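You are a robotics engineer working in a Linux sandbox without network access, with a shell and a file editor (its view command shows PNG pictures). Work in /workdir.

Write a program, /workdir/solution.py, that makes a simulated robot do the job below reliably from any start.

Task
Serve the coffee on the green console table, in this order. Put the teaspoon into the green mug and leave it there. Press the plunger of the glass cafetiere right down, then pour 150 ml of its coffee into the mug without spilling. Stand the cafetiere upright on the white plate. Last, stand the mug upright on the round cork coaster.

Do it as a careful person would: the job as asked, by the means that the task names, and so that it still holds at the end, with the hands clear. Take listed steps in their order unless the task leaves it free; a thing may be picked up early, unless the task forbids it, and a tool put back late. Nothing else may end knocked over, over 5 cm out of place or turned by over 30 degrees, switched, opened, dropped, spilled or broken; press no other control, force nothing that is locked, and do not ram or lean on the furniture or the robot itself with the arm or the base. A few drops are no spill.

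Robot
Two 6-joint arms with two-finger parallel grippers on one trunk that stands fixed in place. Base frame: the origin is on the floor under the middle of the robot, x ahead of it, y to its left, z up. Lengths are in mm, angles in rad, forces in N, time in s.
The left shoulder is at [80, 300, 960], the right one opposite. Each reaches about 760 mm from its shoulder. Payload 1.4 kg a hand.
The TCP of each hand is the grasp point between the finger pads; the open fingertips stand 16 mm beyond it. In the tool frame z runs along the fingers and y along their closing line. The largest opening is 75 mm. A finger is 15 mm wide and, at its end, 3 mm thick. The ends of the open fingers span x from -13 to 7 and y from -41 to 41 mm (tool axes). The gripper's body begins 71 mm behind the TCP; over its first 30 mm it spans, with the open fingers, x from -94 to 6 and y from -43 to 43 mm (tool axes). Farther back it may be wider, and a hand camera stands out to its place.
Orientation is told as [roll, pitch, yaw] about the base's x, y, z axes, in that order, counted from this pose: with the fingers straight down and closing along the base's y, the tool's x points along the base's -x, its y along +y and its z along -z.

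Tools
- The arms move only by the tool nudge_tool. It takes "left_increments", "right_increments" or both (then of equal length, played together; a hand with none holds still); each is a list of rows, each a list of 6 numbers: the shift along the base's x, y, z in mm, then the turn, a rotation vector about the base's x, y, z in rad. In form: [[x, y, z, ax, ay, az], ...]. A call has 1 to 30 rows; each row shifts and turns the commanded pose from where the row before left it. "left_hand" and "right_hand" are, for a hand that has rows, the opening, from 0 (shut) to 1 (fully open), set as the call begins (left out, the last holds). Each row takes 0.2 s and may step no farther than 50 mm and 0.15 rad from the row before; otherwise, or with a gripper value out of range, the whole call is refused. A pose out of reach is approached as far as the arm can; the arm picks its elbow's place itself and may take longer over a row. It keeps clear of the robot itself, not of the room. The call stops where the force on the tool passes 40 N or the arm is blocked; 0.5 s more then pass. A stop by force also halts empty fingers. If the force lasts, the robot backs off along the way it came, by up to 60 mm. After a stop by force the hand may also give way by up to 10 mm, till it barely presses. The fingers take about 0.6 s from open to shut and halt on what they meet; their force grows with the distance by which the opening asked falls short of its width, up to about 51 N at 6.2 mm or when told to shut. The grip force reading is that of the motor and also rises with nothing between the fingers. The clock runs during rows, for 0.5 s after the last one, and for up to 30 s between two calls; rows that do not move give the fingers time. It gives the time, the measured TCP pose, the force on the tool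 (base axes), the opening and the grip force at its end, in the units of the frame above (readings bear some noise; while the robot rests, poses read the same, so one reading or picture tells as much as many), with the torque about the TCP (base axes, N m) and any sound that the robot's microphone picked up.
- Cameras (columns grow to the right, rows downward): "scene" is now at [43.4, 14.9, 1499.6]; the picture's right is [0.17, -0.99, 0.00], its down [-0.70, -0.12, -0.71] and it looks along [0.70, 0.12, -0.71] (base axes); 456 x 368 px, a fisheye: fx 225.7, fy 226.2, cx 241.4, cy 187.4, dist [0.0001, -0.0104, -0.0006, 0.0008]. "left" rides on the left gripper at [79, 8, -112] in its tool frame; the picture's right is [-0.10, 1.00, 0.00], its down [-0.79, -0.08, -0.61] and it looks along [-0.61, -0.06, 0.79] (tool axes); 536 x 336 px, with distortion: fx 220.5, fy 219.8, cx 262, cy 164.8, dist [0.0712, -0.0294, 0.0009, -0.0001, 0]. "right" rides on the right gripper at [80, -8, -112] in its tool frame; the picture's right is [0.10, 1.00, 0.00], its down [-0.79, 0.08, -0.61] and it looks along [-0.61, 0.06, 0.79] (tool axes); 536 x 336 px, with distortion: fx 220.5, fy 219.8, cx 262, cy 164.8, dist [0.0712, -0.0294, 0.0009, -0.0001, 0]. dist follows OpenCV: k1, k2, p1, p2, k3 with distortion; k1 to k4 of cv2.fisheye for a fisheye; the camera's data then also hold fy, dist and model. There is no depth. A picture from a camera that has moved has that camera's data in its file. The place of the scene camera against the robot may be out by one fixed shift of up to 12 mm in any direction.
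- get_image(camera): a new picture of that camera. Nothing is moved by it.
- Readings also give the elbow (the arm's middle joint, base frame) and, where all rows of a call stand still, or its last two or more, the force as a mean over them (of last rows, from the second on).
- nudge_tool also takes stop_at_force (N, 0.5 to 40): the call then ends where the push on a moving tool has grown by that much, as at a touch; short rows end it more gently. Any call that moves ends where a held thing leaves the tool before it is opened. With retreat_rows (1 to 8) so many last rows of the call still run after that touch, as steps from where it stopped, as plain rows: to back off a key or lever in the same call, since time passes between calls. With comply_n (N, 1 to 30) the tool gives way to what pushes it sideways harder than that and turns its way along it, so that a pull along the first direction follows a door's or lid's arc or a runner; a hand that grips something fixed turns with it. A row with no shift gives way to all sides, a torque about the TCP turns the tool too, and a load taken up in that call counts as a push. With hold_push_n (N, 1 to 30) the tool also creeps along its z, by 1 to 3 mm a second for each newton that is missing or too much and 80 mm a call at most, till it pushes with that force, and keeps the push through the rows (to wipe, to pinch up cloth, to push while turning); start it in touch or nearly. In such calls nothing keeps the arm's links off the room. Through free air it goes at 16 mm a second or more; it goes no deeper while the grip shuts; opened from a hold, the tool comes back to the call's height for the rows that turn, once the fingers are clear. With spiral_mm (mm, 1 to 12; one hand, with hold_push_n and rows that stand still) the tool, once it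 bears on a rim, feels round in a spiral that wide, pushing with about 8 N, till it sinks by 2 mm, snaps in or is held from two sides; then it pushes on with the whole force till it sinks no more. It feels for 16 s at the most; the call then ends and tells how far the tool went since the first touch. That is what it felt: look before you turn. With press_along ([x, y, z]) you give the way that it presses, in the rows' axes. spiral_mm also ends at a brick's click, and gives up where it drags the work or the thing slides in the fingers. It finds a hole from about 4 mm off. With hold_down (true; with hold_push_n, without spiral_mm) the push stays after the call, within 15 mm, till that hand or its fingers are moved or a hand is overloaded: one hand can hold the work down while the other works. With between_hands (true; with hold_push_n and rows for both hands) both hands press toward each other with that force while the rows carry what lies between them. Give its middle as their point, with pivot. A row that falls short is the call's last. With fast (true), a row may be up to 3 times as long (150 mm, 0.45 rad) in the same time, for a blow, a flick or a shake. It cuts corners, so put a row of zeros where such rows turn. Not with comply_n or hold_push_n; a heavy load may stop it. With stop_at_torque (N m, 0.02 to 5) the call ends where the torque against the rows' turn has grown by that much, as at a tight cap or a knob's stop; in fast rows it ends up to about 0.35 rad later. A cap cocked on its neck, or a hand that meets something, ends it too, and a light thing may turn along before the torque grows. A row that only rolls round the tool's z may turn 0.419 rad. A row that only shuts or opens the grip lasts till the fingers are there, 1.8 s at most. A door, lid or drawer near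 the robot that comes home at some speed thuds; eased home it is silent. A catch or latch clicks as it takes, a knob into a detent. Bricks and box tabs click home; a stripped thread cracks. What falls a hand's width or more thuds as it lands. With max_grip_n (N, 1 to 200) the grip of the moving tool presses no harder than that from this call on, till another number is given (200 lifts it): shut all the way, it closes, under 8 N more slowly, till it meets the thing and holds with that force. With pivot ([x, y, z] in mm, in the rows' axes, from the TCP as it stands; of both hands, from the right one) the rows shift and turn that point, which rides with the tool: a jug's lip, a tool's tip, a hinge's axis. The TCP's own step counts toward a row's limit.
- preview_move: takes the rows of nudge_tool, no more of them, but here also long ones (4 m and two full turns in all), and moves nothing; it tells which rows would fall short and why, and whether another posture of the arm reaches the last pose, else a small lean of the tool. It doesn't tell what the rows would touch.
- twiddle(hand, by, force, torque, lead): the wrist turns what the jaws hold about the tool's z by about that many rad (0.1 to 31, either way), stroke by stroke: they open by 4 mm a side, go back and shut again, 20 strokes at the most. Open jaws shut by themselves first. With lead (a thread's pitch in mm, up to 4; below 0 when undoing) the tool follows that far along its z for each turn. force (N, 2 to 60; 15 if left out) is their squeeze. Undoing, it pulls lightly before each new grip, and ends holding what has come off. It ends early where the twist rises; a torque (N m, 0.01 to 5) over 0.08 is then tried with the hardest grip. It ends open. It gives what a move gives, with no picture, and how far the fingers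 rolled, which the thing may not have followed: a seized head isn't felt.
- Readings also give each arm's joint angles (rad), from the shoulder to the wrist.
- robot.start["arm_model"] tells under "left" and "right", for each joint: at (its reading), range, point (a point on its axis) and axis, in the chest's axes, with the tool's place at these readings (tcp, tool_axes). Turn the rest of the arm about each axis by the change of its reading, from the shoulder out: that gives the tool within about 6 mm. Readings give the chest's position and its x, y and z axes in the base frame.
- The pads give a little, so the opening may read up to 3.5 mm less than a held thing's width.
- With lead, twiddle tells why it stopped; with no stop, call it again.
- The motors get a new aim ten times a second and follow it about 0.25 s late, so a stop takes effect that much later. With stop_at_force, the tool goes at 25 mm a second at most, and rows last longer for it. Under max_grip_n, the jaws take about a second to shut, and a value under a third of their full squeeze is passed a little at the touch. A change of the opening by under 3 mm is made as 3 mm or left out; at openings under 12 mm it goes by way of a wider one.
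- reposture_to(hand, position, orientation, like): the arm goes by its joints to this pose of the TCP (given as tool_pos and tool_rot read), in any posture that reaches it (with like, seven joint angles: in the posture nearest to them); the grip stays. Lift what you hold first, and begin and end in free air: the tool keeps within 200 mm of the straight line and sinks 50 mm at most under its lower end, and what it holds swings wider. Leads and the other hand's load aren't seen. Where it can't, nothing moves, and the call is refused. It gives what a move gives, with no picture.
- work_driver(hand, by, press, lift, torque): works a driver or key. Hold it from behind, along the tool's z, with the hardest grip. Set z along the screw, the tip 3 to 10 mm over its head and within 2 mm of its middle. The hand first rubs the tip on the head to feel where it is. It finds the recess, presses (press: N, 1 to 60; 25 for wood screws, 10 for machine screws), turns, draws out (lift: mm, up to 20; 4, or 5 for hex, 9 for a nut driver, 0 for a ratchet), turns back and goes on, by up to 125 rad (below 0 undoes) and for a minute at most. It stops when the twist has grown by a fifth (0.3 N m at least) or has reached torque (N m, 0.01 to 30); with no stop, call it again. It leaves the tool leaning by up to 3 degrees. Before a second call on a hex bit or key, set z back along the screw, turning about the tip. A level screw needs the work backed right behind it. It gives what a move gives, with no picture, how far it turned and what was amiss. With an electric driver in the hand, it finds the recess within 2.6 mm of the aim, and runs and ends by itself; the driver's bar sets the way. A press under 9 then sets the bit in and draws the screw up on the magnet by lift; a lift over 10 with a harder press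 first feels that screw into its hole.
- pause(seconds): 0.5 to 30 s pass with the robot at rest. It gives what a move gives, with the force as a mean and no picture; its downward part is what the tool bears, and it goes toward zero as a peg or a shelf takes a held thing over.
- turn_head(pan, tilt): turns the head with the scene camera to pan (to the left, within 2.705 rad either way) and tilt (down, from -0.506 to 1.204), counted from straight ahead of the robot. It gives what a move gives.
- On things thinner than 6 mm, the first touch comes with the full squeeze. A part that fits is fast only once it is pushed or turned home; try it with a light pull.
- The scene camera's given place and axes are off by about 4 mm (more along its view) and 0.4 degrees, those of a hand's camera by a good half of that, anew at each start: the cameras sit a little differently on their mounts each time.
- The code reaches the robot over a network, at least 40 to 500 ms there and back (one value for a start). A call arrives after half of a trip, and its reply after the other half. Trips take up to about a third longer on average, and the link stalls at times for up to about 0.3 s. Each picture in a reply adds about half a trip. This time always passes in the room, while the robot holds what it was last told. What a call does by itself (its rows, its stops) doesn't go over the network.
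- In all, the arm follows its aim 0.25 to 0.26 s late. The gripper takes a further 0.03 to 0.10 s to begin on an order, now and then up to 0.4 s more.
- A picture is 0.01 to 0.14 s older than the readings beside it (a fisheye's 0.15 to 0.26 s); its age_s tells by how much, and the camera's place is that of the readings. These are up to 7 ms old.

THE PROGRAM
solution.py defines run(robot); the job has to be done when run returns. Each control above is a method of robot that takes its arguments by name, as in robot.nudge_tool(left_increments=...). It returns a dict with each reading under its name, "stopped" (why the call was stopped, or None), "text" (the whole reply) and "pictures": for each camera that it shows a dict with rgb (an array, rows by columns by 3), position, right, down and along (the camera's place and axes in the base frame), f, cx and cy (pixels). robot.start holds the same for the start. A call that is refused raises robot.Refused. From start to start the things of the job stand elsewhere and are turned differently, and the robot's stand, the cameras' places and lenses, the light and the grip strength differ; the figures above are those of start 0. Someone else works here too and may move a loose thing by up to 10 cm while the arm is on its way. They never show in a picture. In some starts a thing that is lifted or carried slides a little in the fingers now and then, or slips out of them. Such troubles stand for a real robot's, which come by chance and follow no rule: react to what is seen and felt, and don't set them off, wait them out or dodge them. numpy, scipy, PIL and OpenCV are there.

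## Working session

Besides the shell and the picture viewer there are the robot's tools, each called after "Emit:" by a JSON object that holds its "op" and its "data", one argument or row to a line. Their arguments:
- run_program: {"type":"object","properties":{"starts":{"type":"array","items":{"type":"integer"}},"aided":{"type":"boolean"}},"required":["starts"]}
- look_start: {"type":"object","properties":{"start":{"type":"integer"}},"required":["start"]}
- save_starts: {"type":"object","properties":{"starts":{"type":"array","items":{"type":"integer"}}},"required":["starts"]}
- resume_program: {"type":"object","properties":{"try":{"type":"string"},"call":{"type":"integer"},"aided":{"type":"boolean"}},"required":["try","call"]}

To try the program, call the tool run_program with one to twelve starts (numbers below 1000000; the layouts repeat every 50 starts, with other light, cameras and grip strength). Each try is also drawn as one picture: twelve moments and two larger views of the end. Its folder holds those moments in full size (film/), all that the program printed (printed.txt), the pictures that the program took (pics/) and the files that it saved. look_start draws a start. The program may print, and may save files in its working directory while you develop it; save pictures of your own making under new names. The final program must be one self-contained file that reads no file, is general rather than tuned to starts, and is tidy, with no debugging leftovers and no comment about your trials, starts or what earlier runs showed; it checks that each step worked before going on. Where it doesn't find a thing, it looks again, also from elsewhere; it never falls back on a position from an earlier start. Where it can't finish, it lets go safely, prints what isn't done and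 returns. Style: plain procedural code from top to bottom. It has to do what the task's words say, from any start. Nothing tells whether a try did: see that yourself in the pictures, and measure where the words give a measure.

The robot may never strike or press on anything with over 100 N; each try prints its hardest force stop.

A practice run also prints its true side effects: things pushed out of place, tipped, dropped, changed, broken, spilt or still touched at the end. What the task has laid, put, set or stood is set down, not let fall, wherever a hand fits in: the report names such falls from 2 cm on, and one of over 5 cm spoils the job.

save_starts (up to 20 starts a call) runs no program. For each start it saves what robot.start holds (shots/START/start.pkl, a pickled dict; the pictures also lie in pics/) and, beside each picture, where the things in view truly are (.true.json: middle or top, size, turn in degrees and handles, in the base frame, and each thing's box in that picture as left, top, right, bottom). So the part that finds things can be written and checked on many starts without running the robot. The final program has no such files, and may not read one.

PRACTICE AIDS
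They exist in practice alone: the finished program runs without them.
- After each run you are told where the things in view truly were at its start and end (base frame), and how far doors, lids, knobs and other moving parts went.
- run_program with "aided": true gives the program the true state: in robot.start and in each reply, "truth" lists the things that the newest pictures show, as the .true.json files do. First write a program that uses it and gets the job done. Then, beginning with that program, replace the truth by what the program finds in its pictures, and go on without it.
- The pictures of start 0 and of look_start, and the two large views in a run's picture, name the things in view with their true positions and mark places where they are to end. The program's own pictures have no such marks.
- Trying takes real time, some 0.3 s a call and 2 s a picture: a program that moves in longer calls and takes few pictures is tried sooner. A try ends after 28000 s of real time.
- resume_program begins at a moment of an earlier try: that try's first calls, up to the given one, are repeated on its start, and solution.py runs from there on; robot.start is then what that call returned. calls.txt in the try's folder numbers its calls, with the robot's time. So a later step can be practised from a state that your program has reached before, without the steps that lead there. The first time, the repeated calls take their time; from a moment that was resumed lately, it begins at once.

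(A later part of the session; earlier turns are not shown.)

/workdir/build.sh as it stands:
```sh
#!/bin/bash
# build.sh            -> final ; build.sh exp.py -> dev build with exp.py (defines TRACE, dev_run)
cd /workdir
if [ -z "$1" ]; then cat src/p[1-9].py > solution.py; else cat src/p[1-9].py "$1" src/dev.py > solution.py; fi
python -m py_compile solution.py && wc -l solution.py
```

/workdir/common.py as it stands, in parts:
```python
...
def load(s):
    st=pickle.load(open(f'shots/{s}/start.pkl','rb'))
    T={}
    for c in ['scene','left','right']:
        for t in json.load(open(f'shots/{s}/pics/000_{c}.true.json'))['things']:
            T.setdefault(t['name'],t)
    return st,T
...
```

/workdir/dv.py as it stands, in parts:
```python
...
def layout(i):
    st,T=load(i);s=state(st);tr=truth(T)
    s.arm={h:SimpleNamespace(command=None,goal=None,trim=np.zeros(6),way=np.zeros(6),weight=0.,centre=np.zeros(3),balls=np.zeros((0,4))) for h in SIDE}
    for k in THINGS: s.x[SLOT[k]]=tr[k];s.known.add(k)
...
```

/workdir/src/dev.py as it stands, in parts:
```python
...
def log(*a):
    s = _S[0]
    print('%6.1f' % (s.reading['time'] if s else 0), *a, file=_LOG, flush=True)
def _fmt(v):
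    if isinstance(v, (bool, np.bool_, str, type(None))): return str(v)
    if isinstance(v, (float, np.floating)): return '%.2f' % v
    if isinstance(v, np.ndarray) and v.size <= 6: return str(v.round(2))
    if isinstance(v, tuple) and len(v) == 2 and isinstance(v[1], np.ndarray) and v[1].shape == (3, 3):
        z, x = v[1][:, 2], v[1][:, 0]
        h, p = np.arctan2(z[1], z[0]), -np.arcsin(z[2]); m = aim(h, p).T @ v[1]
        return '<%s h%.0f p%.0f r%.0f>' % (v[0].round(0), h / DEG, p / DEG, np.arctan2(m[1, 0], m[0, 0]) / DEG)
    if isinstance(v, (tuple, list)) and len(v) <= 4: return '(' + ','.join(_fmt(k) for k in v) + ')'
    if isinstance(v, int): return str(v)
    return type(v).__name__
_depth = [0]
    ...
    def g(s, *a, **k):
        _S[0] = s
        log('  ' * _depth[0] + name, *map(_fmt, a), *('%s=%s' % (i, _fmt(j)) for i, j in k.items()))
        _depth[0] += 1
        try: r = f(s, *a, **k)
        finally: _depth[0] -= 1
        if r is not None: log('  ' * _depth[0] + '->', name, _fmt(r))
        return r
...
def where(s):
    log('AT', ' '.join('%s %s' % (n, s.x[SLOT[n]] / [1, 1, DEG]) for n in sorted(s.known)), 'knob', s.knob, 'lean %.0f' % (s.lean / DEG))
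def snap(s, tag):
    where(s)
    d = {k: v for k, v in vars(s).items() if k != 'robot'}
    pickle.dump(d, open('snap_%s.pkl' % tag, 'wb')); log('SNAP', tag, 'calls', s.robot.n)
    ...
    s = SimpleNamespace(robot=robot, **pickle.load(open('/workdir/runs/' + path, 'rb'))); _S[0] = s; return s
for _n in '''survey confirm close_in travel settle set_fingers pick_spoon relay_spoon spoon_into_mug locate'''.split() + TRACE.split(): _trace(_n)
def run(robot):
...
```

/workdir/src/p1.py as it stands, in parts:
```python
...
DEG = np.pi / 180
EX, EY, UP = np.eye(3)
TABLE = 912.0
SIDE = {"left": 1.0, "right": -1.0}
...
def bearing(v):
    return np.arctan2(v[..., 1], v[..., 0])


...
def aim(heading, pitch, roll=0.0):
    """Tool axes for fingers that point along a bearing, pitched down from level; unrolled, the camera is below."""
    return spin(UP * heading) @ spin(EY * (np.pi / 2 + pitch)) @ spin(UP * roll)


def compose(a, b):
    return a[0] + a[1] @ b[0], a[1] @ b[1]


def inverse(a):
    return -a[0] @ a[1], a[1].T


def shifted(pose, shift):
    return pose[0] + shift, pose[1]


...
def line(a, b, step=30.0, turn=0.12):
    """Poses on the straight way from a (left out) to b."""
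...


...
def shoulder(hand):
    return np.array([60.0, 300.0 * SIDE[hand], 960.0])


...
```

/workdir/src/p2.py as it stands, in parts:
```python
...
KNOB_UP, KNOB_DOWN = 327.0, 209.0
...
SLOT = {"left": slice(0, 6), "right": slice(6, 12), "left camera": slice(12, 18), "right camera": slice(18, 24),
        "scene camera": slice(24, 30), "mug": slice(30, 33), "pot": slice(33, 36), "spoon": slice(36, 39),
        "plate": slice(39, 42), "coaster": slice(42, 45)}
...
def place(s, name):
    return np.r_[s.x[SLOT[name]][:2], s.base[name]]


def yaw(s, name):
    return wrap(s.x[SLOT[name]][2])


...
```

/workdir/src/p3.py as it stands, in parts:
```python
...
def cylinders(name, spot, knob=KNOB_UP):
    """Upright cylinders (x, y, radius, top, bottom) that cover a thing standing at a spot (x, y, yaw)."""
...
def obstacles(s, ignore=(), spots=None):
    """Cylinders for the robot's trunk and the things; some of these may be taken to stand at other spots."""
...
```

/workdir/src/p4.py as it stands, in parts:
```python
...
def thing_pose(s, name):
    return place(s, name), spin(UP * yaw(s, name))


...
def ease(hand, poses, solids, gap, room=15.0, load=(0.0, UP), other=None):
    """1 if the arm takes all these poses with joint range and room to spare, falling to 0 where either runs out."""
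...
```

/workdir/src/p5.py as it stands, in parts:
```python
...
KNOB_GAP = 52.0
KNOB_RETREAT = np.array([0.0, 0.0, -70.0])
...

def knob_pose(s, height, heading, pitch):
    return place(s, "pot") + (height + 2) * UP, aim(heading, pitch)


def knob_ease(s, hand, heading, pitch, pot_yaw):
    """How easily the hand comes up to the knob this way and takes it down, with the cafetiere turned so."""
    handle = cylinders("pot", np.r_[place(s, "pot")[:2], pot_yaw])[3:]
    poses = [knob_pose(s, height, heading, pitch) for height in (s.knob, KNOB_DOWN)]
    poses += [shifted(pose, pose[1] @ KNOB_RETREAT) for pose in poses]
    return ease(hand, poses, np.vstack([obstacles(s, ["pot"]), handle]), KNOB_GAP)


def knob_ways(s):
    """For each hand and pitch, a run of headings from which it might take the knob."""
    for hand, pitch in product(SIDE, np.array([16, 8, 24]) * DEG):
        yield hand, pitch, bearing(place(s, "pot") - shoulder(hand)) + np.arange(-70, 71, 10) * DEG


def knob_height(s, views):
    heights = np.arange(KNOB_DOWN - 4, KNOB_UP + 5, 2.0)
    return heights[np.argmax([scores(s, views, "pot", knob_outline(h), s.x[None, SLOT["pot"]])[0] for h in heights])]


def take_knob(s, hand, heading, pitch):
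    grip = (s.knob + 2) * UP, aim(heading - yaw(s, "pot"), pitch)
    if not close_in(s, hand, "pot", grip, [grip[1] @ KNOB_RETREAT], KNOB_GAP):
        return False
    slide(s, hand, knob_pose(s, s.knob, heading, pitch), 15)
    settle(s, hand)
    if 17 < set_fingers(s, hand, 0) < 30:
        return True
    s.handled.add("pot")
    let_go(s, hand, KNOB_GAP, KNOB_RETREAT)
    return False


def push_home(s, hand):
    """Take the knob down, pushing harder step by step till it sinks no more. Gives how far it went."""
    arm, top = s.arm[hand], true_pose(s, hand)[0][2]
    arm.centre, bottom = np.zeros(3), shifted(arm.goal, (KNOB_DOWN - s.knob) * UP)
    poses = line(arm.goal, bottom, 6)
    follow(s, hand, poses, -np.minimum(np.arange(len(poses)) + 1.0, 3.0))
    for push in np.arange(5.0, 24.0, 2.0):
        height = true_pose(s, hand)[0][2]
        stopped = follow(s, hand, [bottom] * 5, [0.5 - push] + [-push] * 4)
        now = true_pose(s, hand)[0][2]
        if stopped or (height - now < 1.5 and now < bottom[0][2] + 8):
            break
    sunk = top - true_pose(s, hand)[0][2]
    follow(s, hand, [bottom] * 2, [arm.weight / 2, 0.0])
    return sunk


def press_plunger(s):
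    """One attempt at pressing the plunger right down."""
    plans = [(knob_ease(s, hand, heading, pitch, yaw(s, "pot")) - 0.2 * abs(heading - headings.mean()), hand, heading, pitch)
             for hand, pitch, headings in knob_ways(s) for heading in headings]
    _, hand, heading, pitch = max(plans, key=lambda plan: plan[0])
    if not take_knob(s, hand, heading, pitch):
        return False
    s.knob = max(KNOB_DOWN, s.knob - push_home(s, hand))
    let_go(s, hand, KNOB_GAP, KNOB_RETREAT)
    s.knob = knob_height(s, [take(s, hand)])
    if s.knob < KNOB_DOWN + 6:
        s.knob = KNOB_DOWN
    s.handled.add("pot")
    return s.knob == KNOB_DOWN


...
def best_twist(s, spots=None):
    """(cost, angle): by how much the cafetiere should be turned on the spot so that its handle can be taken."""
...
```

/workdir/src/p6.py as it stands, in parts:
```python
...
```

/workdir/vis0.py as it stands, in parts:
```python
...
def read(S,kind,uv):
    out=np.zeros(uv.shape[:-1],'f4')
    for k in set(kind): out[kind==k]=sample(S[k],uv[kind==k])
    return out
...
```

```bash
    end = np.r_[end[:2], start[2] + wrap(end[2] - start[2])]
    aside = np.cross(UP, unit((end - start) * [1, 1, 0]))
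    for offset, share in product((0, 40, -40, 90, -90, 150, -150), (0.5, 0.2, 0.8)):
        via = start + share * (end - start) + offset * aside
        if offset and (via[0] > max(start[0], end[0]) + 20 or not bare_table(s, via, 35)):
            continue
        spots = resample(np.array([start, via, end]) * [1, 1, 150], 13) / [1, 1, 150]
        frames = [(np.r_[spot[:2], TABLE + lift], spin(UP * spot[2])) for spot in spots]
        rooms = np.array([min(room_beside(name, spot, lift - 10, solids),
                              25 * ease(hand, [compose(frame, grip)], solids, 12, 25, other=other))
                          for spot, frame in zip(spots, frames)])
        room = np.min(rooms - np.minimum(20, np.minimum(rooms[0], rooms[-1])))
        if room > best[0]:
            best = (room, frames[1:])
        if room > -2:
            break
    return best[1]


def haul(s, hand, poses, weights=None):
    """Lead a held thing through poses. False if the arm was stopped or the fingers have lost it."""
    stopped = follow(s, hand, poses, weights)
    return not stopped and HELD_GAP[s.held][0] < finger_gap(s, hand) < HELD_GAP[s.held][1]


def lifting(s, hand, name, grip, load, lift):
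    """The poses and weights that take up a gripped thing, and its grip after that."""
    s.held, s.arm[hand].centre, held = name, load[1], carrying_grip(name, grip, load)
    raised = compose((np.r_[place(s, name)[:2], TABLE + lift], thing_pose(s, name)[1]), held)
    poses = [between_poses(s.arm[hand].goal, raised, t) for t in (0.1, 0.25, 0.45, 0.7, 1.0)]
    return poses, [load[0] * share for share in (0.25, 0.5, 0.75, 1.0, 1.0)], held


def hover(s, hand, name, held):
    """Put a held thing's estimate where the hand has it, upright."""
    origin, axes = compose(true_pose(s, hand), inverse(held))
    s.x[SLOT[name]], s.base[name] = np.r_[origin[:2], bearing(axes[:, 0])], origin[2]


def set_down(s, hand, grip, held, spot):
    """Lower a held thing onto a spot and let that take its weight over."""
    arm, frame = s.arm[hand], frame_at(s, spot)
    down, standing_pose = line(arm.goal, compose(frame, held), 7), compose(frame, grip)
    shares = np.array([0.2, 0.4, 0.6, 0.8, 1.0, 1.0])
    poses = down + [between_poses(down[-1], standing_pose, t) for t in shares]
    follow(s, hand, poses, [arm.weight] * len(down) + list(arm.weight * (1 - shares)))
    s.x[SLOT[s.held]], s.base[s.held] = spot, frame[0][2]


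def mug_grips(s):
    """(cost, grip) for the pinches on the mug's rim with which the left hand can take it."""
    frame, solids, found = thing_pose(s, "mug"), obstacles(s, ["mug"]), []
    natural = bearing(frame[0] - shoulder("left")) - yaw(s, "mug")
    for offset, side, pitch in product(np.arange(-60, 61, 15) * DEG, (1, -1), np.array([48, 35, 60]) * DEG):
        where = natural + offset + side * np.pi / 2
        grip = 40.5 * toward(where) + 92 * UP, aim(natural + offset, pitch)
        behind = wrap(np.array([0.0, s.lean]) - where) * side       # the fingers come in from this side
        crowded = np.max(ramp(np.abs(behind - 10 * DEG), 75 * DEG, 45 * DEG))
        poses = [compose(frame, shifted(grip, shift)) for shift in (0 * UP, grip[1] @ MUG_RETREAT)]
        spare = ease("left", poses, solids, MUG_GAP)
        if spare > 0.15 and crowded < 1:
            found.append((2 * crowded + 1 - spare + (offset / 2) ** 2 + abs(pitch - 48 * DEG), grip))
    return sorted(found, key=lambda entry: entry[0])


def mug_load(s, grip):
    return 3.4 + 0.0098 * s.poured, (np.array([3.0, 0.0, 45.0]) - grip[0]) @ grip[1]


def mug_move_ease(s, grip, spot):
    """How easily the left hand could stand the mug at a spot with this grip."""
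    frame, solids = frame_at(s, spot), obstacles(s, ["mug", "coaster"])
    poses = [compose(frame, shifted(grip, shift)) for shift in (0 * UP, grip[1] @ MUG_RETREAT)]
    return min(ease("left", poses, solids, MUG_GAP), room_beside("mug", spot, 0, solids) / 15)


def move_mug(s, grip, spot, target=None):
    """Carry the mug to a spot, or to the middle of a target as that is last seen."""
    if not close_in(s, "left", "mug", grip, [grip[1] @ MUG_RETREAT + 15 * UP], MUG_GAP):
        return
    slide(s, "left", compose(thing_pose(s, "mug"), shifted(grip, -25 * grip[1][:, 2])), 15)
    settle(s, "left", 3.5)
    slide(s, "left", compose(thing_pose(s, "mug"), grip), 9)
    set_fingers(s, "left", 0)
    start = s.x[SLOT["mug"]].copy()
    poses, weights, held = lifting(s, "left", "mug", grip, mug_load(s, grip), 20)
    if haul(s, "left", poses, weights):
        settle(s, "left", 5, 1)
        if haul(s, "left", [compose(frame, held) for frame in low_way(s, "left", "mug", held, start, spot, 20)]):
            settle(s, "left", 3)
            hover(s, "left", "mug", held)
            take(s, "scene"), take(s, "left"), take(s, "right")
            set_down(s, "left", grip, held, spot)
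    let_go(s, "left", MUG_GAP, MUG_RETREAT)


def mug_onto_coaster(s):
    """One attempt at standing the mug on the coaster, unless it stands there."""
    middle = place(s, "coaster")
    if length(middle[:2] - place(s, "mug")[:2]) < 12:
        return True
    plans = []
    for (cost, grip), turn in product(mug_grips(s)[:10], np.arange(-90, 91, 15) * DEG):
        spot = np.r_[middle[:2], yaw(s, "mug") + turn]
        plans.append((cost + 3 * (1 - mug_move_ease(s, grip, spot)) + 0.1 * abs(turn), grip, spot))
    if plans:
        move_mug(s, *min(plans, key=lambda plan: plan[0])[1:], "coaster")
    return False
EOF
python - <<'EOF'
p=open('/workdir/src/p1.py').read()
a=p.index('def line(');b=p.index('# ---------------------------------------------------------------- the arms')
p=p[:a]+'''def between_poses(a, b, share):
    return a[0] + (b[0] - a[0]) * share, spin(turn_between(a[1], b[1]) * share) @ a[1]


def line(a, b, step=30.0, turn=0.12):
    """Poses on the straight way from a (left out) to b."""
    n = int(max(1, np.ceil(length(b[0] - a[0]) / step), np.ceil(length(turn_between(a[1], b[1])) / turn)))
    return [between_poses(a, b, share) for share in np.arange(1, n + 1) / n]


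'''+p[b:]
open('/workdir/src/p1.py','w').write(p)
EOF
cat > src/p6.py <<'EOF'


# ---------------------------------------------------------------- pouring

LIP = np.array([-46.0, 0.0, 167.0])
WANTED_ML = 150.0
FIRST_TILT = 45 * DEG
MUG_FLOOR = 6.0


def pouring_frame(mug, side, tilt):
    """The cafetiere's frame when it is tilted so far toward the mug from this side (the bearing of its handle)."""
    axes = spin(UP * side) @ spin(-EY * tilt)
    out, height = 20 + 57 * ramp(tilt, FIRST_TILT, 0), max(26 + 167 * np.cos(tilt), 112 + 45 * np.cos(tilt))
    return mug + out * toward(side) + height * UP - axes @ LIP, axes


def give(hand, pose, load):
    """By how many mm the command must lead a pose to bear a load."""
    q = joints_for(hand, pose)
    return length(tool_pose(hand, q + sag(hand, q, *load))[0] - pose[0])


def best_pour(s, spot):
    """(cost, side) of the best way to pour into the mug, were it standing at this spot."""
    mug, best = np.r_[spot[:2], TABLE], (np.inf, None)
    solids = obstacles(s, ["pot", "mug"])
    for side in np.arange(-125, -64, 10) * DEG:
        frames = [pouring_frame(mug, side, tilt) for tilt in (0, FIRST_TILT, 88 * DEG)]
        poses = [compose(frame, POT_GRIP) for frame in frames]
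        crowded = np.max(ramp(np.abs(wrap(spot[2] + np.array([0.0, s.lean]) - side)), 85 * DEG, 50 * DEG))
        cost = 2 * crowded + (side + 95 * DEG) ** 2 + 3 * ramp(give("right", poses[1], POT_LOAD), 58, 74)
        if crowded < 1 and cost < best[0]:
            spare = ease("right", poses, solids, 12, 20, POT_LOAD)
            spare = min(spare, room_beside("pot", np.r_[frames[0][0][:2], side], 10, solids) / 15)
            if spare > 0.2:
                best = min(best, (cost + 2 * (1 - spare), side))
    return best


def place_mug(s):
    """See to it that the mug stands where it can be filled and lets the cafetiere be taken. True if it did before."""
    now = s.x[SLOT["mug"]]
    if best_pour(s, now)[0] < 2 and best_twist(s)[0] < 3.5:
        return True
    grips, solids, spots = mug_grips(s)[:10], obstacles(s, ["mug"]), []
    for x, y in product(range(400, 601, 25), range(-60, 221, 28)):
        if bare_table(s, np.array([x, y]), 62):
            for turn in np.arange(-90, 91, 30) * DEG:
                spot = np.array([x, y, now[2] + turn])
                room = room_beside("mug", spot, 0, solids)
                if room > 15:
                    spots.append((best_pour(s, spot)[0] + length(spot[:2] - now[:2]) / 200 + 0.2 * abs(turn)
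                                  + ramp(room, 45, 15), spot))
    best = (np.inf, None, None)
    for cost, spot in sorted(spots, key=lambda entry: entry[0])[:80]:
        if cost < best[0] - 0.5:
            cost_of_move, grip = min(((own + 4 * (1 - mug_move_ease(s, grip, spot)), grip) for own, grip in grips),
                                     key=lambda entry: entry[0], default=(np.inf, None))
            if cost_of_move < 4 and cost + cost_of_move < best[0]:
                best = min(best, (cost + cost_of_move + best_twist(s, {"mug": spot})[0], grip, spot), key=lambda e: e[0])
    if best[0] == np.inf:
        return best_pour(s, now)[0] < np.inf
    move_mug(s, *best[1:])
    return False


def peeping_pose(s, other=None):
    """A pose in which the left hand, rolled on its side, has its camera look into the mug."""
    mug, solids, best = place(s, "mug"), obstacles(s), (-np.inf, None)
    for sight, out, pitch in product(np.arange(-60, 21, 10) * DEG, (165, 185, 215), np.array([32, 20]) * DEG):
        axes = aim(sight - 18 * DEG, pitch, -np.pi / 2)
        pose = mug - out * toward(sight) + (90 + out) * UP - axes @ s.mount["left"][0], axes
        merit = 3 * ease("left", [pose], solids, 0, 35, other=other) - abs(sight + 20 * DEG) - out / 100 + 2 * pitch
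        if merit > best[0]:
            best = (merit, pose)
    return best[1]


def inner_radius(height):
    return np.interp(height, MUG_WALL[:, 1], MUG_WALL[:, 0]) - 3.5


def coffee_level(s, view):
    """The height at which the mug's far inner wall turns from dark to pale, or that of its floor."""
    camera, mug = camera_pose(view, s.x), place(s, "mug")
    heights = np.arange(MUG_FLOOR - 4, 92, 0.5)[:, None]
    spokes = toward(bearing(mug - camera[0]) + np.linspace(-35, 35, 21) * DEG)
    points = mug + inner_radius(heights)[..., None] * spokes + heights[..., None] * UP
    light = sample(view, LIGHT, project(view, camera, points))
    rise = np.median(np.nan_to_num(light[10:] - light[:-10]), 1)
    if rise.max() < 0.45:
        return MUG_FLOOR
    near = np.maximum(rise - 0.7 * rise.max(), 0) * (np.abs(np.arange(len(rise)) - np.argmax(rise)) < 8)
    return near @ heights[5:-5, 0] / near.sum()


def coffee_in_mug(s):
    """How many ml the left hand's camera sees in the mug; None if it does not see the mug."""
    view = take(s, "left")
    if not measure(s, view, "mug"):
        return None
    level = coffee_level(s, view)
    return np.pi * np.mean(inner_radius(np.linspace(MUG_FLOOR, level, 20)) ** 2) * (level - MUG_FLOOR) / 1000


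def face_handle(s):
    """Turn the cafetiere till the right hand can take its handle. True if it could before."""
    cost, angle = best_twist(s)
    if angle:
        twist_pot(s, angle)
    return cost < np.inf and not angle


def take_pot(s):
    if not close_in(s, "right", "pot", POT_GRIP, POT_STANDOFFS, POT_GAP):
        return False
    settle(s, "right")
    slide(s, "right", compose(thing_pose(s, "pot"), POT_GRIP), 9)
    settle(s, "right", 4, 1)
    if HELD_GAP["pot"][0] < set_fingers(s, "right", 0) < HELD_GAP["pot"][1]:
        return True
    s.handled.add("pot")
    let_go(s, "right", POT_GAP, POT_RETREAT)
    return False


def pouring_balls(s, side):
    """Balls that cover the right arm and the cafetiere all through a pour."""
    balls = []
    for tilt in np.array([0, 25, 50, 85]) * DEG:
        frame = pouring_frame(place(s, "mug"), side, tilt)
        balls += [arm_balls("right", joints_for("right", compose(frame, POT_GRIP)), 12),
                  np.c_[frame[0] + np.outer([150, KNOB_DOWN], frame[1][:, 2]), [62, 14]]]
    return np.vstack(balls)


def fill_mug(s, held, side):
    """Tilt the cafetiere on in small steps, watching the level, till the mug has its coffee. Gives the last tilt."""
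    arm, tilt = s.arm["right"], FIRST_TILT
    while tilt < 92 * DEG:
        poured = coffee_in_mug(s)
        if poured is None:
            break
        arm.weight -= 0.0098 * (poured - s.poured)
        gain, s.poured = poured - s.poured, poured
        missing = WANTED_ML - poured
        if missing < 3 + 0.5 * gain:
            break
        tilt += np.clip((missing - 2.5 * gain) / 30, 0.0, 2.5) * DEG
        learn_trim(s, "right")
        if not haul(s, "right", [compose(pouring_frame(place(s, "mug"), side, tilt), held)] * 2):
            break
    return tilt


def plate_spot(s):
    """The spot on the plate at which the right arm holds the cafetiere most easily."""
    solids, plans = obstacles(s, ["pot"]), []
    for angle in np.arange(-160, -39, 10) * DEG:
        spot = np.r_[place(s, "plate")[:2], angle]
        poses = [compose(frame_at(s, spot, lift), shifted(POT_GRIP, shift))
                 for lift, shift in ((30, 0 * UP), (0, 0 * UP), (0, POT_GRIP[1] @ POT_RETREAT))]
        spare = min(ease("right", poses[:1], solids, 12, 10, POT_LOAD), ease("right", poses, solids, POT_GAP, 10))
        plans.append((2 * spare - give("right", poses[0], POT_LOAD) / 30, spot))
    return max(plans, key=lambda plan: plan[0])[1]


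def stand_pot_on_plate(s, held, start, poses=(), weights=()):
    """After the given poses, take the cafetiere from a spot to the plate and stand it there."""
    spot = plate_spot(s)
    way = [compose(frame, held) for frame in low_way(s, "right", "pot", held, start, spot, 36)]
    weights = list(weights) or [s.arm["right"].weight] * len(poses)
    if haul(s, "right", list(poses) + way, weights + weights[-1:] * len(way)):
        settle(s, "right", 3)
        hover(s, "right", "pot", held)
        take(s, "scene"), take(s, "left"), take(s, "right")
        set_down(s, "right", POT_GRIP, held, spot)
    let_go(s, "right", POT_GAP, POT_RETREAT)


def pour_coffee(s):
    """One attempt at the pour or at what it needs first; the cafetiere goes on to the plate in the same grip."""
    if not (place_mug(s) and face_handle(s)):
        return False
    side = best_pour(s, s.x[SLOT["mug"]])[1]
    if not take_pot(s):
        return False
    travel(s, "left", peeping_pose(s, pouring_balls(s, side)), 0)
    poured = coffee_in_mug(s)
    if poured is None:
        let_go(s, "right", POT_GAP, POT_RETREAT)
        return False
    s.poured = poured
    load = POT_LOAD[0] - 0.0098 * poured, POT_LOAD[1]
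    start, upright = s.x[SLOT["pot"]].copy(), np.r_[pouring_frame(place(s, "mug"), side, 0)[0][:2], side]
    poses, weights, held = lifting(s, "right", "pot", POT_GRIP, load, 26)
    frames = low_way(s, "right", "pot", held, start, upright, 26)
    frames += [pouring_frame(place(s, "mug"), side, tilt) for tilt in np.linspace(0, FIRST_TILT, 10)[1:]]
    if not haul(s, "right", poses + [compose(frame, held) for frame in frames], weights + [load[0]] * len(frames)):
        let_go(s, "right", POT_GAP, POT_RETREAT)
        return False
    settle(s, "right", 4, 2)
    tilt = fill_mug(s, held, side)
    back = [pouring_frame(place(s, "mug"), side, t) for t in np.linspace(tilt, FIRST_TILT, 6)[1:]]
    haul(s, "right", [compose(frame, held) for frame in back])
    s.poured = coffee_in_mug(s) or s.poured
    settle(s, "right", 4, 2)
    back = [shifted(pouring_frame(place(s, "mug"), side, t), 10 * UP) for t in np.linspace(FIRST_TILT, 0, 9)[1:]]
    stand_pot_on_plate(s, held, upright, [compose(frame, held) for frame in back])
    return s.poured > WANTED_ML - 10


def pot_onto_plate(s):
    """One attempt at standing the cafetiere on the plate, unless it stands there."""
    if length(place(s, "plate")[:2] - place(s, "pot")[:2]) < 18:
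        return True
    if face_handle(s) and take_pot(s):
        start = s.x[SLOT["pot"]].copy()
        poses, weights, held = lifting(s, "right", "pot", POT_GRIP, (POT_LOAD[0] - 0.0098 * s.poured, POT_LOAD[1]), 36)
        stand_pot_on_plate(s, held, start, poses, weights)
    return False
EOF
python - <<'EOF'
p=open('/workdir/src/p9.py').read()
a=p.index('    s = SimpleNamespace(');b=p.index('    for hand in SIDE:')
p=p[:a]+'''    s = SimpleNamespace(robot=robot, reading=start, x=np.zeros(len(SPREAD)), cov=np.diag(SPREAD ** 2), known=set(),
                        handled=set(), held=None, seen={}, base=dict.fromkeys(THINGS, TABLE), knob=KNOB_UP, lean=None,
                        poured=0.0, pan=None, views=[], mount={}, arm={})
'''+p[b:]
p=p.replace("balls=np.zeros((0, 4))","balls=NO_BALLS")
p+='''

def run(robot):
    s = begin(robot)
    steps = [(spoon_into_mug, "the teaspoon is not in the mug"), (press_plunger, "the plunger is not pressed down"),
             (pour_coffee, "the 150 ml are not poured"), (pot_onto_plate, "the cafetiere is not on the plate"),
             (mug_onto_coaster, "the mug is not on the coaster")]
    for i, (attempt, _) in enumerate(steps):
        if not any(survey(s) and attempt(s) for _ in range(12)):
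            print("Not done: " + "; ".join(undone for _, undone in steps[i:]) + ".")
            break
    for hand in SIDE:
        rest(s, hand)
'''
open('/workdir/src/p9.py','w').write(p)
p=open('/workdir/dv.py').read()
p=p.replace("spoon_in_mug=False)","lean=None,held=None,handled=set(),poured=0.,seen={})").replace("for f in('p3','p4')","for f in('p3','p4','p5','p6')").replace("s.scene=make_view(s,'scene',st['pictures']['scene']);return s","s.views=[make_view(s,'scene',st['pictures']['scene'])];return s")
open('/workdir/dv.py','w').write(p)
EOF
cat > t2.py <<'EOF'
from dv import *
import sys
def fp(p):
    z=p[1][:,2];return '%s h%.0f p%.0f'%(p[0].round(0),bearing(z)/DEG,-np.arcsin(z[2])/DEG)
def balls_now(s,h): return RESTING_ARM[h]
for i in eval(sys.argv[1]):
    s=layout(i);s.known.discard('spoon');s.lean=-yaw(s,'mug');t0=time.time()
    plans = [(knob_ease(s, hand, heading, pitch, yaw(s, "pot")) - 0.2 * abs(heading - headings.mean()), hand, heading, pitch)
             for hand, pitch, headings in knob_ways(s) for heading in headings]
    k=max(plans);s.knob=KNOB_DOWN
    o='%2d knob %.1f %s p%.0f | pour %.1f twist %.1f'%(i,k[0],k[1][0],k[3]/DEG,best_pour(s,s.x[SLOT['mug']])[0],best_twist(s)[0])
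    def move_mug(s,grip,spot,target=None):
        global o
        o+=' MOVE %s->%s e%.1f'%((s.x[SLOT['mug']]/[1,1,DEG]).round(),(spot/[1,1,DEG]).round(),mug_move_ease(s,grip,spot));s.x[SLOT['mug']]=spot
    r=place_mug(s);b=best_pour(s,s.x[SLOT['mug']]);t=best_twist(s)
    if b[1] is not None:
        o+=' pour %.1f@%.0f lag %.0f twist %.1f %.0f'%(b[0],b[1]/DEG,give('right',compose(pouring_frame(place(s,'mug'),b[1],FIRST_TILT),POT_GRIP),POT_LOAD),t[0],t[1]/DEG)
        s.x[35]+=t[1];ob=pouring_balls(s,b[1]);pp=peeping_pose(s,ob)
        o+=' grip %.1f peep %.1f'%(pot_grip_ease(s,yaw(s,'pot')),ease('left',[pp],obstacles(s),0,35,other=ob))
    sp=plate_spot(s);o+=' plate %.0f lag %.0f'%(sp[2]/DEG,give('right',compose(frame_at(s,sp,30),POT_GRIP),POT_LOAD))
    s.x[SLOT['pot']]=sp;o=o+' C';o0=o;mug_onto_coaster(s);o=o0+o[o.rindex(' e'):]
    print(o,'%.0fs'%(time.time()-t0),flush=True)
EOF
timeout 550 python t2.py "[0,1,2,4,10,14,23,40,44]"
```

```text
Traceback (most recent call last):
  File "/workdir/t2.py", line 15, in <module>
    r=place_mug(s);b=best_pour(s,s.x[SLOT['mug']]);t=best_twist(s)
  File "<string>", line 64, in place_mug
  File "<string>", line 230, in move_mug
  File "<string>", line 124, in close_in
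  File "<string>", line 164, in travel
  File "<string>", line 27, in follow
  File "<string>", line 85, in line
TypeError: 'NoneType' object is not subscriptable
```

```bash
cd /workdir; sed -i "s/^from dv import \*/exec(open('dv.py').read())/" t2.py; timeout 550 python t2.py "[0,1,2,4,10,14,23,40,44]"
```

```text
 0 knob 0.5 r p8 | pour inf twist 0.0 MOVE [600. 178. -12.]->[500. 108.  18.] e1.0 pour 0.1@-95 lag 57 twist 0.0 0 grip 1.0 peep 1.0 plate -40 lag 42 C e1.0 2s
 1 knob 1.0 r p16 | pour 0.0 twist 0.8 pour 0.0@-105 lag 58 twist 0.8 -71 grip 1.0 peep 1.0 plate -50 lag 42 C e1.0 1s
 2 knob 0.0 r p8 | pour inf twist 1.3 MOVE [ 572.  119. -109.]->[ 475.  164. -139.] e1.0 pour 3.1@-85 lag 65 twist 1.3 193 grip 1.0 peep 1.0 plate -40 lag 47 C e1.0 3s
 4 knob 1.0 r p8 | pour inf twist 0.9 MOVE [575. 154. -97.]->[500. 136. -37.] e1.0 pour 2.0@-95 lag 56 twist 0.9 -85 grip 1.0 peep 1.0 plate -40 lag 54 C e1.0 1s
10 knob 1.0 r p24 | pour 0.9 twist 0.8 pour 0.9@-95 lag 63 twist 0.8 73 grip 1.0 peep 1.0 plate -50 lag 35 C e1.0 1s
14 knob -2.5 r p24 | pour 3.0 twist 0.9 MOVE [613.  48. 154.]->[575.  24. 154.] e1.0 pour 0.1@-105 lag 58 twist 0.9 88 grip 1.0 peep 1.0 plate -50 lag 49 C e1.0 3s
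23 knob -0.0 l p8 | pour inf twist 0.0 MOVE [651. 188.   8.]->[500. 136.   8.] e1.0 pour 0.5@-95 lag 56 twist 0.0 0 grip 1.0 peep 1.0 plate -40 lag 48 C e1.0 1s
40 knob 0.3 l p8 | pour inf twist 0.7 MOVE [550. 220.   0.]->[475. 136.  30.] e1.0 pour 0.9@-95 lag 52 twist 0.7 41 grip 1.0 peep 1.0 plate -40 lag 52 C e0.2 1s
44 knob 0.4 r p8 | pour inf twist 0.0 plate -40 lag 46 C e1.0 1s
```

```bash
cd /workdir; python - <<'EOF'
p=open('src/p5.py').read()
a=p.index('def knob_pose');b=p.index('def knob_height')
p=p[:a]+'''def knob_pose(s, height, heading, pitch):
    """The tool on the knob. Fingers that point upward to reach it come level as it sinks toward the lid."""
    return place(s, "pot") + (height + 2) * UP, aim(heading, max(pitch, (2 - 0.2 * (height - KNOB_DOWN)) * DEG))


def knob_ease(s, hand, heading, pitch, pot_yaw):
    """How easily the hand comes up to the knob this way and takes it down, with the cafetiere turned so."""
    middle = place(s, "pot")[:2]
    solids = np.vstack([obstacles(s, ["pot"]), cylinders("pot", np.r_[middle, pot_yaw])[3:], [*middle, 50, TABLE + 182, 0]])
    poses = [knob_pose(s, height, heading, pitch) for height in np.unique(np.linspace(s.knob, KNOB_DOWN, 3))]
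    return ease(hand, poses + [shifted(poses[0], poses[0][1] @ KNOB_RETREAT)], solids, KNOB_GAP)


def knob_ways(s):
    """For each hand and pitch, a run of headings from which it might take the knob."""
    for hand, pitch in product(SIDE, np.array([16, 8, 24, 0, -10, -22]) * DEG):
        if pitch >= 0 or s.knob > KNOB_DOWN:
            yield hand, pitch, bearing(place(s, "pot") - shoulder(hand)) + np.arange(-70, 71, 10) * DEG


'''+p[b:]
p=p.replace('''    grip = (s.knob + 2) * UP, aim(heading - yaw(s, "pot"), pitch)
''','''    grip = compose(inverse(thing_pose(s, "pot")), knob_pose(s, s.knob, heading, pitch))
''')
p=p.replace('''def push_home(s, hand):''','''def push_home(s, hand, heading, pitch):''').replace("push_home(s, hand))","push_home(s, hand, heading, pitch))")
p=p.replace('''    arm.centre, bottom = np.zeros(3), shifted(arm.goal, (KNOB_DOWN - s.knob) * UP)
    poses = line(arm.goal, bottom, 6)
''','''    poses = [knob_pose(s, height, heading, pitch) for height in np.linspace(s.knob, KNOB_DOWN, 21)[1:]]
    arm.centre, bottom = np.zeros(3), poses[-1]
''')
p=p.replace("np.array([48, 35, 60]) * DEG","np.array([48, 35, 60, 24]) * DEG")
open('src/p5.py','w').write(p)
EOF
python - <<'EOF'
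from dv import *
st,T=load(0)
print([j['range'] for j in st['arm_model']['left']['joints']] if 'joints' in st['arm_model']['left'] else st['arm_model']['left'])
s=layout(44);s.known.discard('spoon');s.lean=-yaw(s,'mug')
print([(round(c,1),round(bearing(g[0])/DEG),round(np.arcsin(-g[1][2,2])/DEG)) for c,g in mug_grips(s)])
EOF
timeout 550 python t2.py "range(50)" | cut -c1-200
```

```text
{'at': [0.00279, 0.12881, 0.0, 2.04814, 0.97756, 1.56783, -0.00541], 'range': [[-2.58309, 3.01942], [-1.53589, 2.05949], [0.0, 0.0], [0.03491, 3.05433], [-1.53589, 1.53589], [0.03491, 3.10669], [-2.05949, 2.05949]], 'point': [[60.0, 300.0, -40.9], [80.0, 299.9, 0.0], [80.0, 299.9, 0.0], [113.9, 299.8, 261.8], [349.5, 299.2, 171.5], [388.0, 299.1, 97.0], [348.0, 299.1, 62.3]], 'axis': [[0.0, 0.0, -1.0], [0.0028, 1.0, 0.0], [0.0, 0.0, 0.0], [0.0028, 1.0, 0.0], [0.0028, 1.0, 0.0], [0.9999, -0.0028, -0.0129], [0.0129, 0.0029, 0.9999]], 'slides': [False, False, False, False, False, False, False], 'tcp': [302.4, 299.1, -68.2], 'tool_axes': [[-0.9999, 0.0081, 0.0129], [0.0081, 1.0, -0.003], [-0.0129, -0.0029, -0.9999]]}
[(np.float64(0.4), 164, 24), (np.float64(0.4), 179, 24), (np.float64(0.5), -166, 24), (np.float64(0.6), -151, 24), (np.float64(0.6), 149, 24), (np.float64(0.8), 179, 35), (np.float64(0.9), -61, 24), (np.float64(1.8), -46, 24)]
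 0 knob 1.0 r p0 | pour inf twist 0.0 MOVE [600. 178. -12.]->[500. 108.  18.] e1.0 pour 0.1@-95 lag 57 twist 0.0 0 grip 1.0 peep 1.0 plate -40 lag 42 C e1.0 2s
 1 knob 1.0 r p16 | pour 0.0 twist 0.8 pour 0.0@-105 lag 58 twist 0.8 -71 grip 1.0 peep 1.0 plate -50 lag 42 C e1.0 1s
 2 knob 1.0 r p0 | pour inf twist 1.3 MOVE [ 572.  119. -109.]->[ 475.  164. -139.] e1.0 pour 3.1@-85 lag 65 twist 1.3 193 grip 1.0 peep 1.0 plate -40 lag 47 C e1.0 2s
 3 knob 1.0 r p8 | pour inf twist 0.8 MOVE [ 634.   82. -135.]->[ 500.   52. -165.] e1.0 pour 1.2@-95 lag 58 twist 0.8 -74 grip 1.0 peep 1.0 plate -40 lag 50 C e1.0 2s
 4 knob 1.0 r p8 | pour inf twist 0.9 MOVE [575. 154. -97.]->[500. 164. -37.] e1.0 pour 3.0@-95 lag 56 twist 0.9 -85 grip 1.0 peep 1.0 plate -40 lag 54 C e1.0 1s
 5 knob 1.0 r p8 | pour inf twist 1.0 MOVE [632. 160.  11.]->[500. 108.  11.] e1.0 pour 0.1@-95 lag 57 twist 1.0 -102 grip 1.0 peep 1.0 plate -40 lag 47 C e1.0 3s
 6 knob 1.0 r p8 | pour 1.0 twist 0.7 pour 1.0@-105 lag 52 twist 0.7 -43 grip 1.0 peep 1.0 plate -40 lag 44 C e1.0 1s
 7 knob 1.0 r p16 | pour inf twist 0.8 MOVE [637. 110. -15.]->[525. 108.  15.] e1.0 pour 0.5@-95 lag 61 twist 0.8 -75 grip 1.0 peep 1.0 plate -40 lag 46 C e1.0 3s
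 8 knob 1.0 r p8 | pour inf twist 1.3 MOVE [578. 191. -21.]->[425. 108.   9.] e1.0 pour 0.0@-85 lag 57 twist 1.3 172 grip 1.0 peep 1.0 plate -40 lag 42 C e1.0 3s
 9 knob 1.0 r p0 | pour inf twist 0.0 MOVE [614. 185. -93.]->[500.  80. -33.] e1.0 pour 1.3@-95 lag 57 twist 0.0 0 grip 1.0 peep 1.0 plate -50 lag 44 C e1.0 2s
10 knob 1.0 r p24 | pour 0.9 twist 0.8 pour 0.9@-95 lag 63 twist 0.8 73 grip 1.0 peep 1.0 plate -50 lag 35 C e1.0 1s
11 knob 1.0 r p0 | pour 4.0 twist 0.0 MOVE [589.  90. -16.]->[500.  80.  14.] e1.0 pour 0.0@-95 lag 57 twist 0.0 0 grip 1.0 peep 1.0 plate -50 lag 42 C e1.0 2s
12 knob 1.0 r p16 | pour 0.7 twist 0.9 pour 0.7@-105 lag 53 twist 0.9 -86 grip 1.0 peep 1.0 plate -40 lag 44 C e1.0 1s
13 knob 1.0 r p8 | pour inf twist 0.0 MOVE [ 638.  126. -175.]->[ 500.   80. -175.] e1.0 pour 0.3@-95 lag 57 twist 0.0 0 grip 1.0 peep 1.0 plate -50 lag 42 C e1.0 3s
14 knob 1.0 r p-10 | pour 3.0 twist 0.9 MOVE [613.  48. 154.]->[575.  24. 154.] e1.0 pour 0.1@-105 lag 58 twist 0.9 88 grip 1.0 peep 1.0 plate -50 lag 49 C e1.0 3s
15 knob 1.0 l p-22 | pour 0.8 twist 0.8 pour 0.8@-105 lag 53 twist 0.8 54 grip 1.0 peep 1.0 plate -40 lag 40 C e1.0 1s
16 knob 1.0 r p16 | pour inf twist 0.9 MOVE [ 619.  116. -111.]->[575.  52. -51.] e1.0 pour 2.2@-105 lag 57 twist 0.9 -79 grip 1.0 peep 1.0 plate -50 lag 48 C e1.0 2s
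17 knob 1.0 r p8 | pour inf twist 0.8 MOVE [636.  86. 148.]->[500. 108. 148.] e1.0 pour 0.1@-95 lag 57 twist 0.8 70 grip 1.0 peep 1.0 plate -40 lag 49 C e1.0 2s
18 knob 1.0 r p8 | pour 0.1 twist 1.1 pour 0.1@-95 lag 58 twist 1.1 -127 grip 1.0 peep 1.0 plate -40 lag 40 C e1.0 1s
19 knob 1.0 r p0 | pour 3.7 twist 0.7 MOVE [ 599.   89. -172.]->[ 500.   80. -172.] e1.0 pour 0.5@-95 lag 57 twist 0.7 -46 grip 1.0 peep 1.0 plate -40 lag 48 C e1.0 2s
20 knob 1.0 r p8 | pour inf twist 1.2 MOVE [628. 125.  53.]->[500. 108.  53.] e1.0 pour 0.1@-95 lag 57 twist 1.2 167 grip 1.0 peep 1.0 plate -40 lag 49 C e1.0 3s
21 knob 1.0 r p-10 | pour inf twist 1.9 MOVE [578. 134. -97.]->[500. 108. -37.] e0.5 pour 1.7@-95 lag 57 twist 1.9 -90 grip 1.0 peep 1.0 plate -50 lag 48 C e1.0 1s
22 knob 1.0 r p16 | pour inf twist 0.9 MOVE [635. 103.  81.]->[500.  80.  81.] e1.0 pour 0.0@-95 lag 57 twist 0.9 -96 grip 1.0 peep 1.0 plate -40 lag 43 C e1.0 4s
23 knob 1.0 r p-10 | pour inf twist 0.0 MOVE [651. 188.   8.]->[500. 136.   8.] e1.0 pour 0.5@-95 lag 56 twist 0.0 0 grip 1.0 peep 1.0 plate -40 lag 48 C e1.0 2s
24 knob 1.0 r p0 | pour inf twist 0.9 MOVE [643.  95. -99.]->[500.  80.  -9.] e1.0 pour 0.0@-95 lag 57 twist 0.9 -90 grip 1.0 peep 1.0 plate -40 lag 47 C e1.0 2s
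25 knob 1.0 r p-10 | pour inf twist 0.0 MOVE [642.  73.   3.]->[500.  52.   3.] e1.0 pour 0.1@-95 lag 58 twist 0.0 0 grip 1.0 peep 1.0 plate -50 lag 52 C e1.0 2s
26 knob 1.0 r p8 | pour 5.2 twist 0.8 MOVE [555. 157.  50.]->[425. 136.  50.] e1.0 pour 0.0@-85 lag 57 twist 0.8 -60 grip 1.0 peep 1.0 plate -50 lag 43 C e1.0 3s
27 knob 1.0 r p16 | pour inf twist 0.0 MOVE [508. 152. -48.]->[400. 136.  12.] e1.0 pour 0.2@-85 lag 53 twist 0.0 0 grip 1.0 peep 1.0 plate -40 lag 38 C e1.0 2s
28 knob 1.0 r p8 | pour 0.8 twist 0.8 pour 0.8@-105 lag 50 twist 0.8 -72 grip 1.0 peep 1.0 plate -50 lag 44 C e1.0 1s
29 knob 1.0 r p0 | pour inf twist 0.0 MOVE [ 599.  151. -139.]->[ 500.  136. -169.] e1.0 pour 1.6@-95 lag 56 twist 0.0 0 grip 1.0 peep 1.0 plate -40 lag 48 C e1.0 1s
30 knob 1.0 r p16 | pour inf twist 1.0 MOVE [631. 121.  97.]->[500.  80.  97.] e1.0 pour 0.0@-95 lag 57 twist 1.0 -102 grip 1.0 peep 1.0 plate -40 lag 48 C e1.0 3s
31 knob 1.0 r p16 | pour inf twist 0.8 MOVE [ 629.  111. -168.]->[ 500.   80. -168.] e1.0 pour 0.7@-95 lag 57 twist 0.8 73 grip 1.0 peep 1.0 plate -40 lag 48 C e1.0 1s
32 knob 1.0 r p8 | pour inf twist 1.3 MOVE [616.  74. -64.]->[500.  80.  -4.] e1.0 pour 0.0@-95 lag 57 twist 1.3 171 grip 1.0 peep 1.0 plate -50 lag 49 C e1.0 2s
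33 knob 1.0 r p8 | pour 4.1 twist 0.0 MOVE [ 565.   57. -143.]->[ 500.   80. -173.] e1.0 pour 1.1@-95 lag 57 twist 0.0 0 grip 1.0 peep 1.0 plate -50 lag 44 C e1.0 3s
34 knob 1.0 r p0 | pour inf twist 1.0 MOVE [ 593.  155. -171.]->[ 500.   52. -171.] e1.0 pour 0.6@-95 lag 58 twist 1.0 -107 grip 1.0 peep 1.0 plate -40 lag 48 C e1.0 2s
35 knob 1.0 r p16 | pour inf twist 0.9 MOVE [598. 159. -78.]->[525. 108. -18.] e1.0 pour 0.9@-95 lag 61 twist 0.9 -83 grip 1.0 peep 1.0 plate -40 lag 41 C e1.0 3s
36 knob 1.0 r p8 | pour inf twist 1.2 MOVE [541. 149. -97.]->[475. 164. -37.] e1.0 pour 2.7@-95 lag 53 twist 1.2 153 grip 1.0 peep 1.0 plate -50 lag 43 C e1.0 2s
37 knob 1.0 r p8 | pour 4.2 twist 0.0 MOVE [574. 126. 125.]->[500. 136. 125.] e1.0 pour 0.5@-95 lag 56 twist 0.0 0 grip 1.0 peep 1.0 plate -40 lag 41 C e1.0 2s
38 knob 1.0 r p0 | pour inf twist 0.9 MOVE [574. 130. -74.]->[500. 136. -14.] e1.0 pour 0.7@-95 lag 56 twist 0.9 -86 grip 1.0 peep 1.0 plate -50 lag 47 C e1.0 1s
39 knob 1.0 r p8 | pour 4.3 twist 1.0 MOVE [592. 108.   2.]->[500. 108.   2.] e1.0 pour 0.1@-95 lag 57 twist 1.0 -118 grip 1.0 peep 1.0 plate -50 lag 41 C e1.0 3s
40 knob 1.0 l p0 | pour inf twist 0.7 MOVE [550. 220.   0.]->[475. 136.  30.] e1.0 pour 0.9@-95 lag 52 twist 0.7 41 grip 1.0 peep 1.0 plate -40 lag 52 C e0.2 1s
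41 knob 1.0 r p0 | pour inf twist 1.2 MOVE [631. 114.  83.]->[500.  80.  83.] e1.0 pour 0.0@-95 lag 57 twist 1.2 163 grip 1.0 peep 1.0 plate -40 lag 42 C e1.0 6s
42 knob 1.0 r p8 | pour inf twist 0.9 MOVE [ 622.  108. -120.]->[ 500.   80. -150.] e1.0 pour 1.7@-95 lag 57 twist 0.9 86 grip 1.0 peep 1.0 plate -40 lag 40 C e1.0 2s
43 knob 1.0 r p16 | pour 4.2 twist 0.7 MOVE [536. 163.  81.]->[500.  80.  81.] e1.0 pour 0.0@-95 lag 57 twist 0.7 34 grip 1.0 peep 1.0 plate -50 lag 47 C e-0.3 2s
44 knob 1.0 r p0 | pour inf twist 0.0 MOVE [684. 161. -87.]->[475. 108.   3.] e1.0 pour 0.5@-95 lag 53 twist 0.0 0 grip 1.0 peep 1.0 plate -40 lag 46 C e1.0 1s
45 knob 0.9 r p-22 | pour inf twist 0.8 MOVE [649. 125.  67.]->[500.  80.  67.] e1.0 pour 0.0@-95 lag 57 twist 0.8 56 grip 1.0 peep 1.0 plate -40 lag 51 C e1.0 3s
46 knob 1.0 r p0 | pour inf twist 1.1 MOVE [ 604.  165. -113.]->[ 450.  108. -143.] e1.0 pour 2.4@-85 lag 62 twist 1.1 143 grip 1.0 peep 1.0 plate -40 lag 42 C e1.0 2s
47 knob 1.0 l p0 | pour inf twist 0.8 MOVE [587. 153.  93.]->[500. 108.  93.] e1.0 pour 0.1@-95 lag 57 twist 0.8 56 grip 1.0 peep 1.0 plate -40 lag 40 C e1.0 2s
48 knob 1.0 r p8 | pour 0.9 twist 0.9 pour 0.9@-95 lag 63 twist 0.9 -94 grip 1.0 peep 1.0 plate -50 lag 42 C e1.0 1s
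49 knob 1.0 r p8 | pour inf twist 1.1 MOVE [ 646.  105. -178.]->[ 500.  108. -178.] e1.0 pour 0.2@-95 lag 57 twist 1.1 144 grip 1.0 peep 1.0 plate -40 lag 40 C e1.0 3s
```

```bash
cd /workdir; python - <<'EOF'
p=open('src/p6.py').read()
p=p.replace('''    now = s.x[SLOT["mug"]]
    if best_pour(s, now)[0] < 2 and best_twist(s)[0] < 3.5:
        return True
    grips, solids, spots = mug_grips(s)[:10], obstacles(s, ["mug"]), []''','''    now = s.x[SLOT["mug"]]
    cost_of_staying = best_pour(s, now)[0] + best_twist(s)[0]
    if cost_of_staying < 2.5:
        return True
    grips, solids, spots = mug_grips(s)[:16], obstacles(s, ["mug"]), []''')
p=p.replace('''    if best[0] == np.inf:
        return best_pour(s, now)[0] < np.inf
''','''    if best[0] + 0.5 >= cost_of_staying:
        return cost_of_staying < np.inf
''')
open('src/p6.py','w').write(p)
p=open('src/p5.py').read()
p=p.replace("product(mug_grips(s)[:10], np.arange(-90, 91, 15) * DEG)","product(mug_grips(s), np.arange(-90, 91, 15) * DEG)").replace("cost + 3 * (1 - mug_move_ease","cost + 4 * (1 - mug_move_ease")
open('src/p5.py','w').write(p)
p=open('src/dev.py').read()
p=p.replace("def run(robot):","""_survey, _K = survey, [0]
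def survey(s):
    r = _survey(s); _K[0] += 1; snap(s, str(_K[0])); return r
_level = coffee_level
def coffee_level(s, v):
    r = _level(s, v); log('  ' * _depth[0] + 'level %.1f' % r); return r
_run = run
def run(robot):""")
p=p.replace("'lean %.0f' % (s.lean / DEG))","'lean', s.lean and round(s.lean / DEG), 'ml %.0f' % s.poured)")
p=p.replace("'''survey confirm close_in travel settle set_fingers pick_spoon relay_spoon spoon_into_mug locate'''","'''undisturbed measure close_in travel set_fingers pick_spoon relay_spoon dip_spoon spoon_into_mug locate let_go press_plunger take_knob push_home knob_height twist_pot move_mug set_down mug_onto_coaster place_mug coffee_in_mug take_pot fill_mug stand_pot_on_plate pour_coffee pot_onto_plate'''")
p=p.replace("    return type(v).__name__","    return '_'").replace("    if isinstance(v, (tuple, list)) and len(v) <= 4:","    if isinstance(v, tuple) and len(v) <= 4:")
open('src/dev.py','w').write(p)
EOF
cat > src/x0.py <<'EOF'

TRACE = ''
def dev_run(robot): _run(robot)
EOF
./build.sh src/x0.py; timeout 550 python t2.py "[40,43]"
```

```text
1570 solution.py
40 knob 1.0 l p0 | pour inf twist 0.7 MOVE [550. 220.   0.]->[475. 136.  30.] e1.0 pour 0.9@-95 lag 52 twist 0.7 41 grip 1.0 peep 1.0 plate -40 lag 52 C e1.0 2s
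43 knob 1.0 r p16 | pour 4.2 twist 0.7 MOVE [536. 163.  81.]->[500.  80.  81.] e1.0 pour 0.0@-95 lag 57 twist 0.7 34 grip 1.0 peep 1.0 plate -50 lag 47 C e1.0 2s
```

Emit:
{"op": "run_program", "data": {
  "starts": [5]
}}

```text
start 5: the program ran to its end; ended at 379 s after 210 calls; force stops 0; side effects: teaspoon on the floor; picture: runs/022_start5/film.png
truly, at the start (base frame, mm): teaspoon middle [468.0, 55.0, 919.0], turned 102.0 degrees; green mug middle [652.0, 164.0, 962.0], turned 11.0 degrees; cafetiere plunger middle [565.0, -40.0, 1115.0], slid to 0.2 (shut 0.0, open 118.0); cafetiere middle [592.0, -34.0, 996.0], turned 12.0 degrees; side plate middle [533.0, -320.0, 922.0], turned 110.0 degrees; coaster middle [594.0, 305.0, 915.0], turned -52.0 degrees; left console drawer middle [597.0, 176.0, 808.0], slid to 0.0 (shut 0.0, open 270.0); middle console drawer middle [597.0, -140.0, 808.0], slid to 0.0 (shut 0.0, open 270.0); right console drawer middle [597.0, -457.0, 808.0], slid to 0.0 (shut 0.0, open 270.0); cafetiere lid middle [565.0, -40.0, 1094.0], turned 12.0 degrees
truly, at the end (base frame, mm): green mug middle [652.0, 164.0, 962.0], turned 11.0 degrees; cafetiere plunger middle [565.0, -40.0, 1115.0], slid to 0.2 (shut 0.0, open 118.0); cafetiere middle [592.0, -34.0, 996.0], turned 12.0 degrees; side plate middle [533.0, -320.0, 922.0], turned 110.0 degrees; coaster middle [594.0, 305.0, 915.0], turned -52.0 degrees; right console drawer middle [597.0, -457.0, 808.0], slid to 0.0 (shut 0.0, open 270.0); blender dial middle [691.0, -568.0, 986.0], turned to 0.0 degrees (shut 0.0, open 90.0)
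truly, parts that move: cafetiere plunger slides from 0 (shut) to 118 (open) mm: 0.2 at the start, 0.2 to 0.2 on the way, 0.2 at the end; left console drawer slides from 0 (shut) to 270 (open) mm: 0 at the start, 0 to 0 on the way, 0 at the end; middle console drawer slides from 0 (shut) to 270 (open) mm: 0 at the start, 0 to 0 on the way, 0 at the end; right console drawer slides from 0 (shut) to 270 (open) mm: 0 at the start, 0 to 0 on the way, 0 at the end; blender dial turns from 0 (shut) to 90 (open) degrees: 0 at the start, 0 to 0 on the way, 0 at the end
Not done: the teaspoon is not in the mug; the plunger is not pressed down; the 150 ml are not poured; the cafetiere is not on the plate; the mug is not on the coaster.
```

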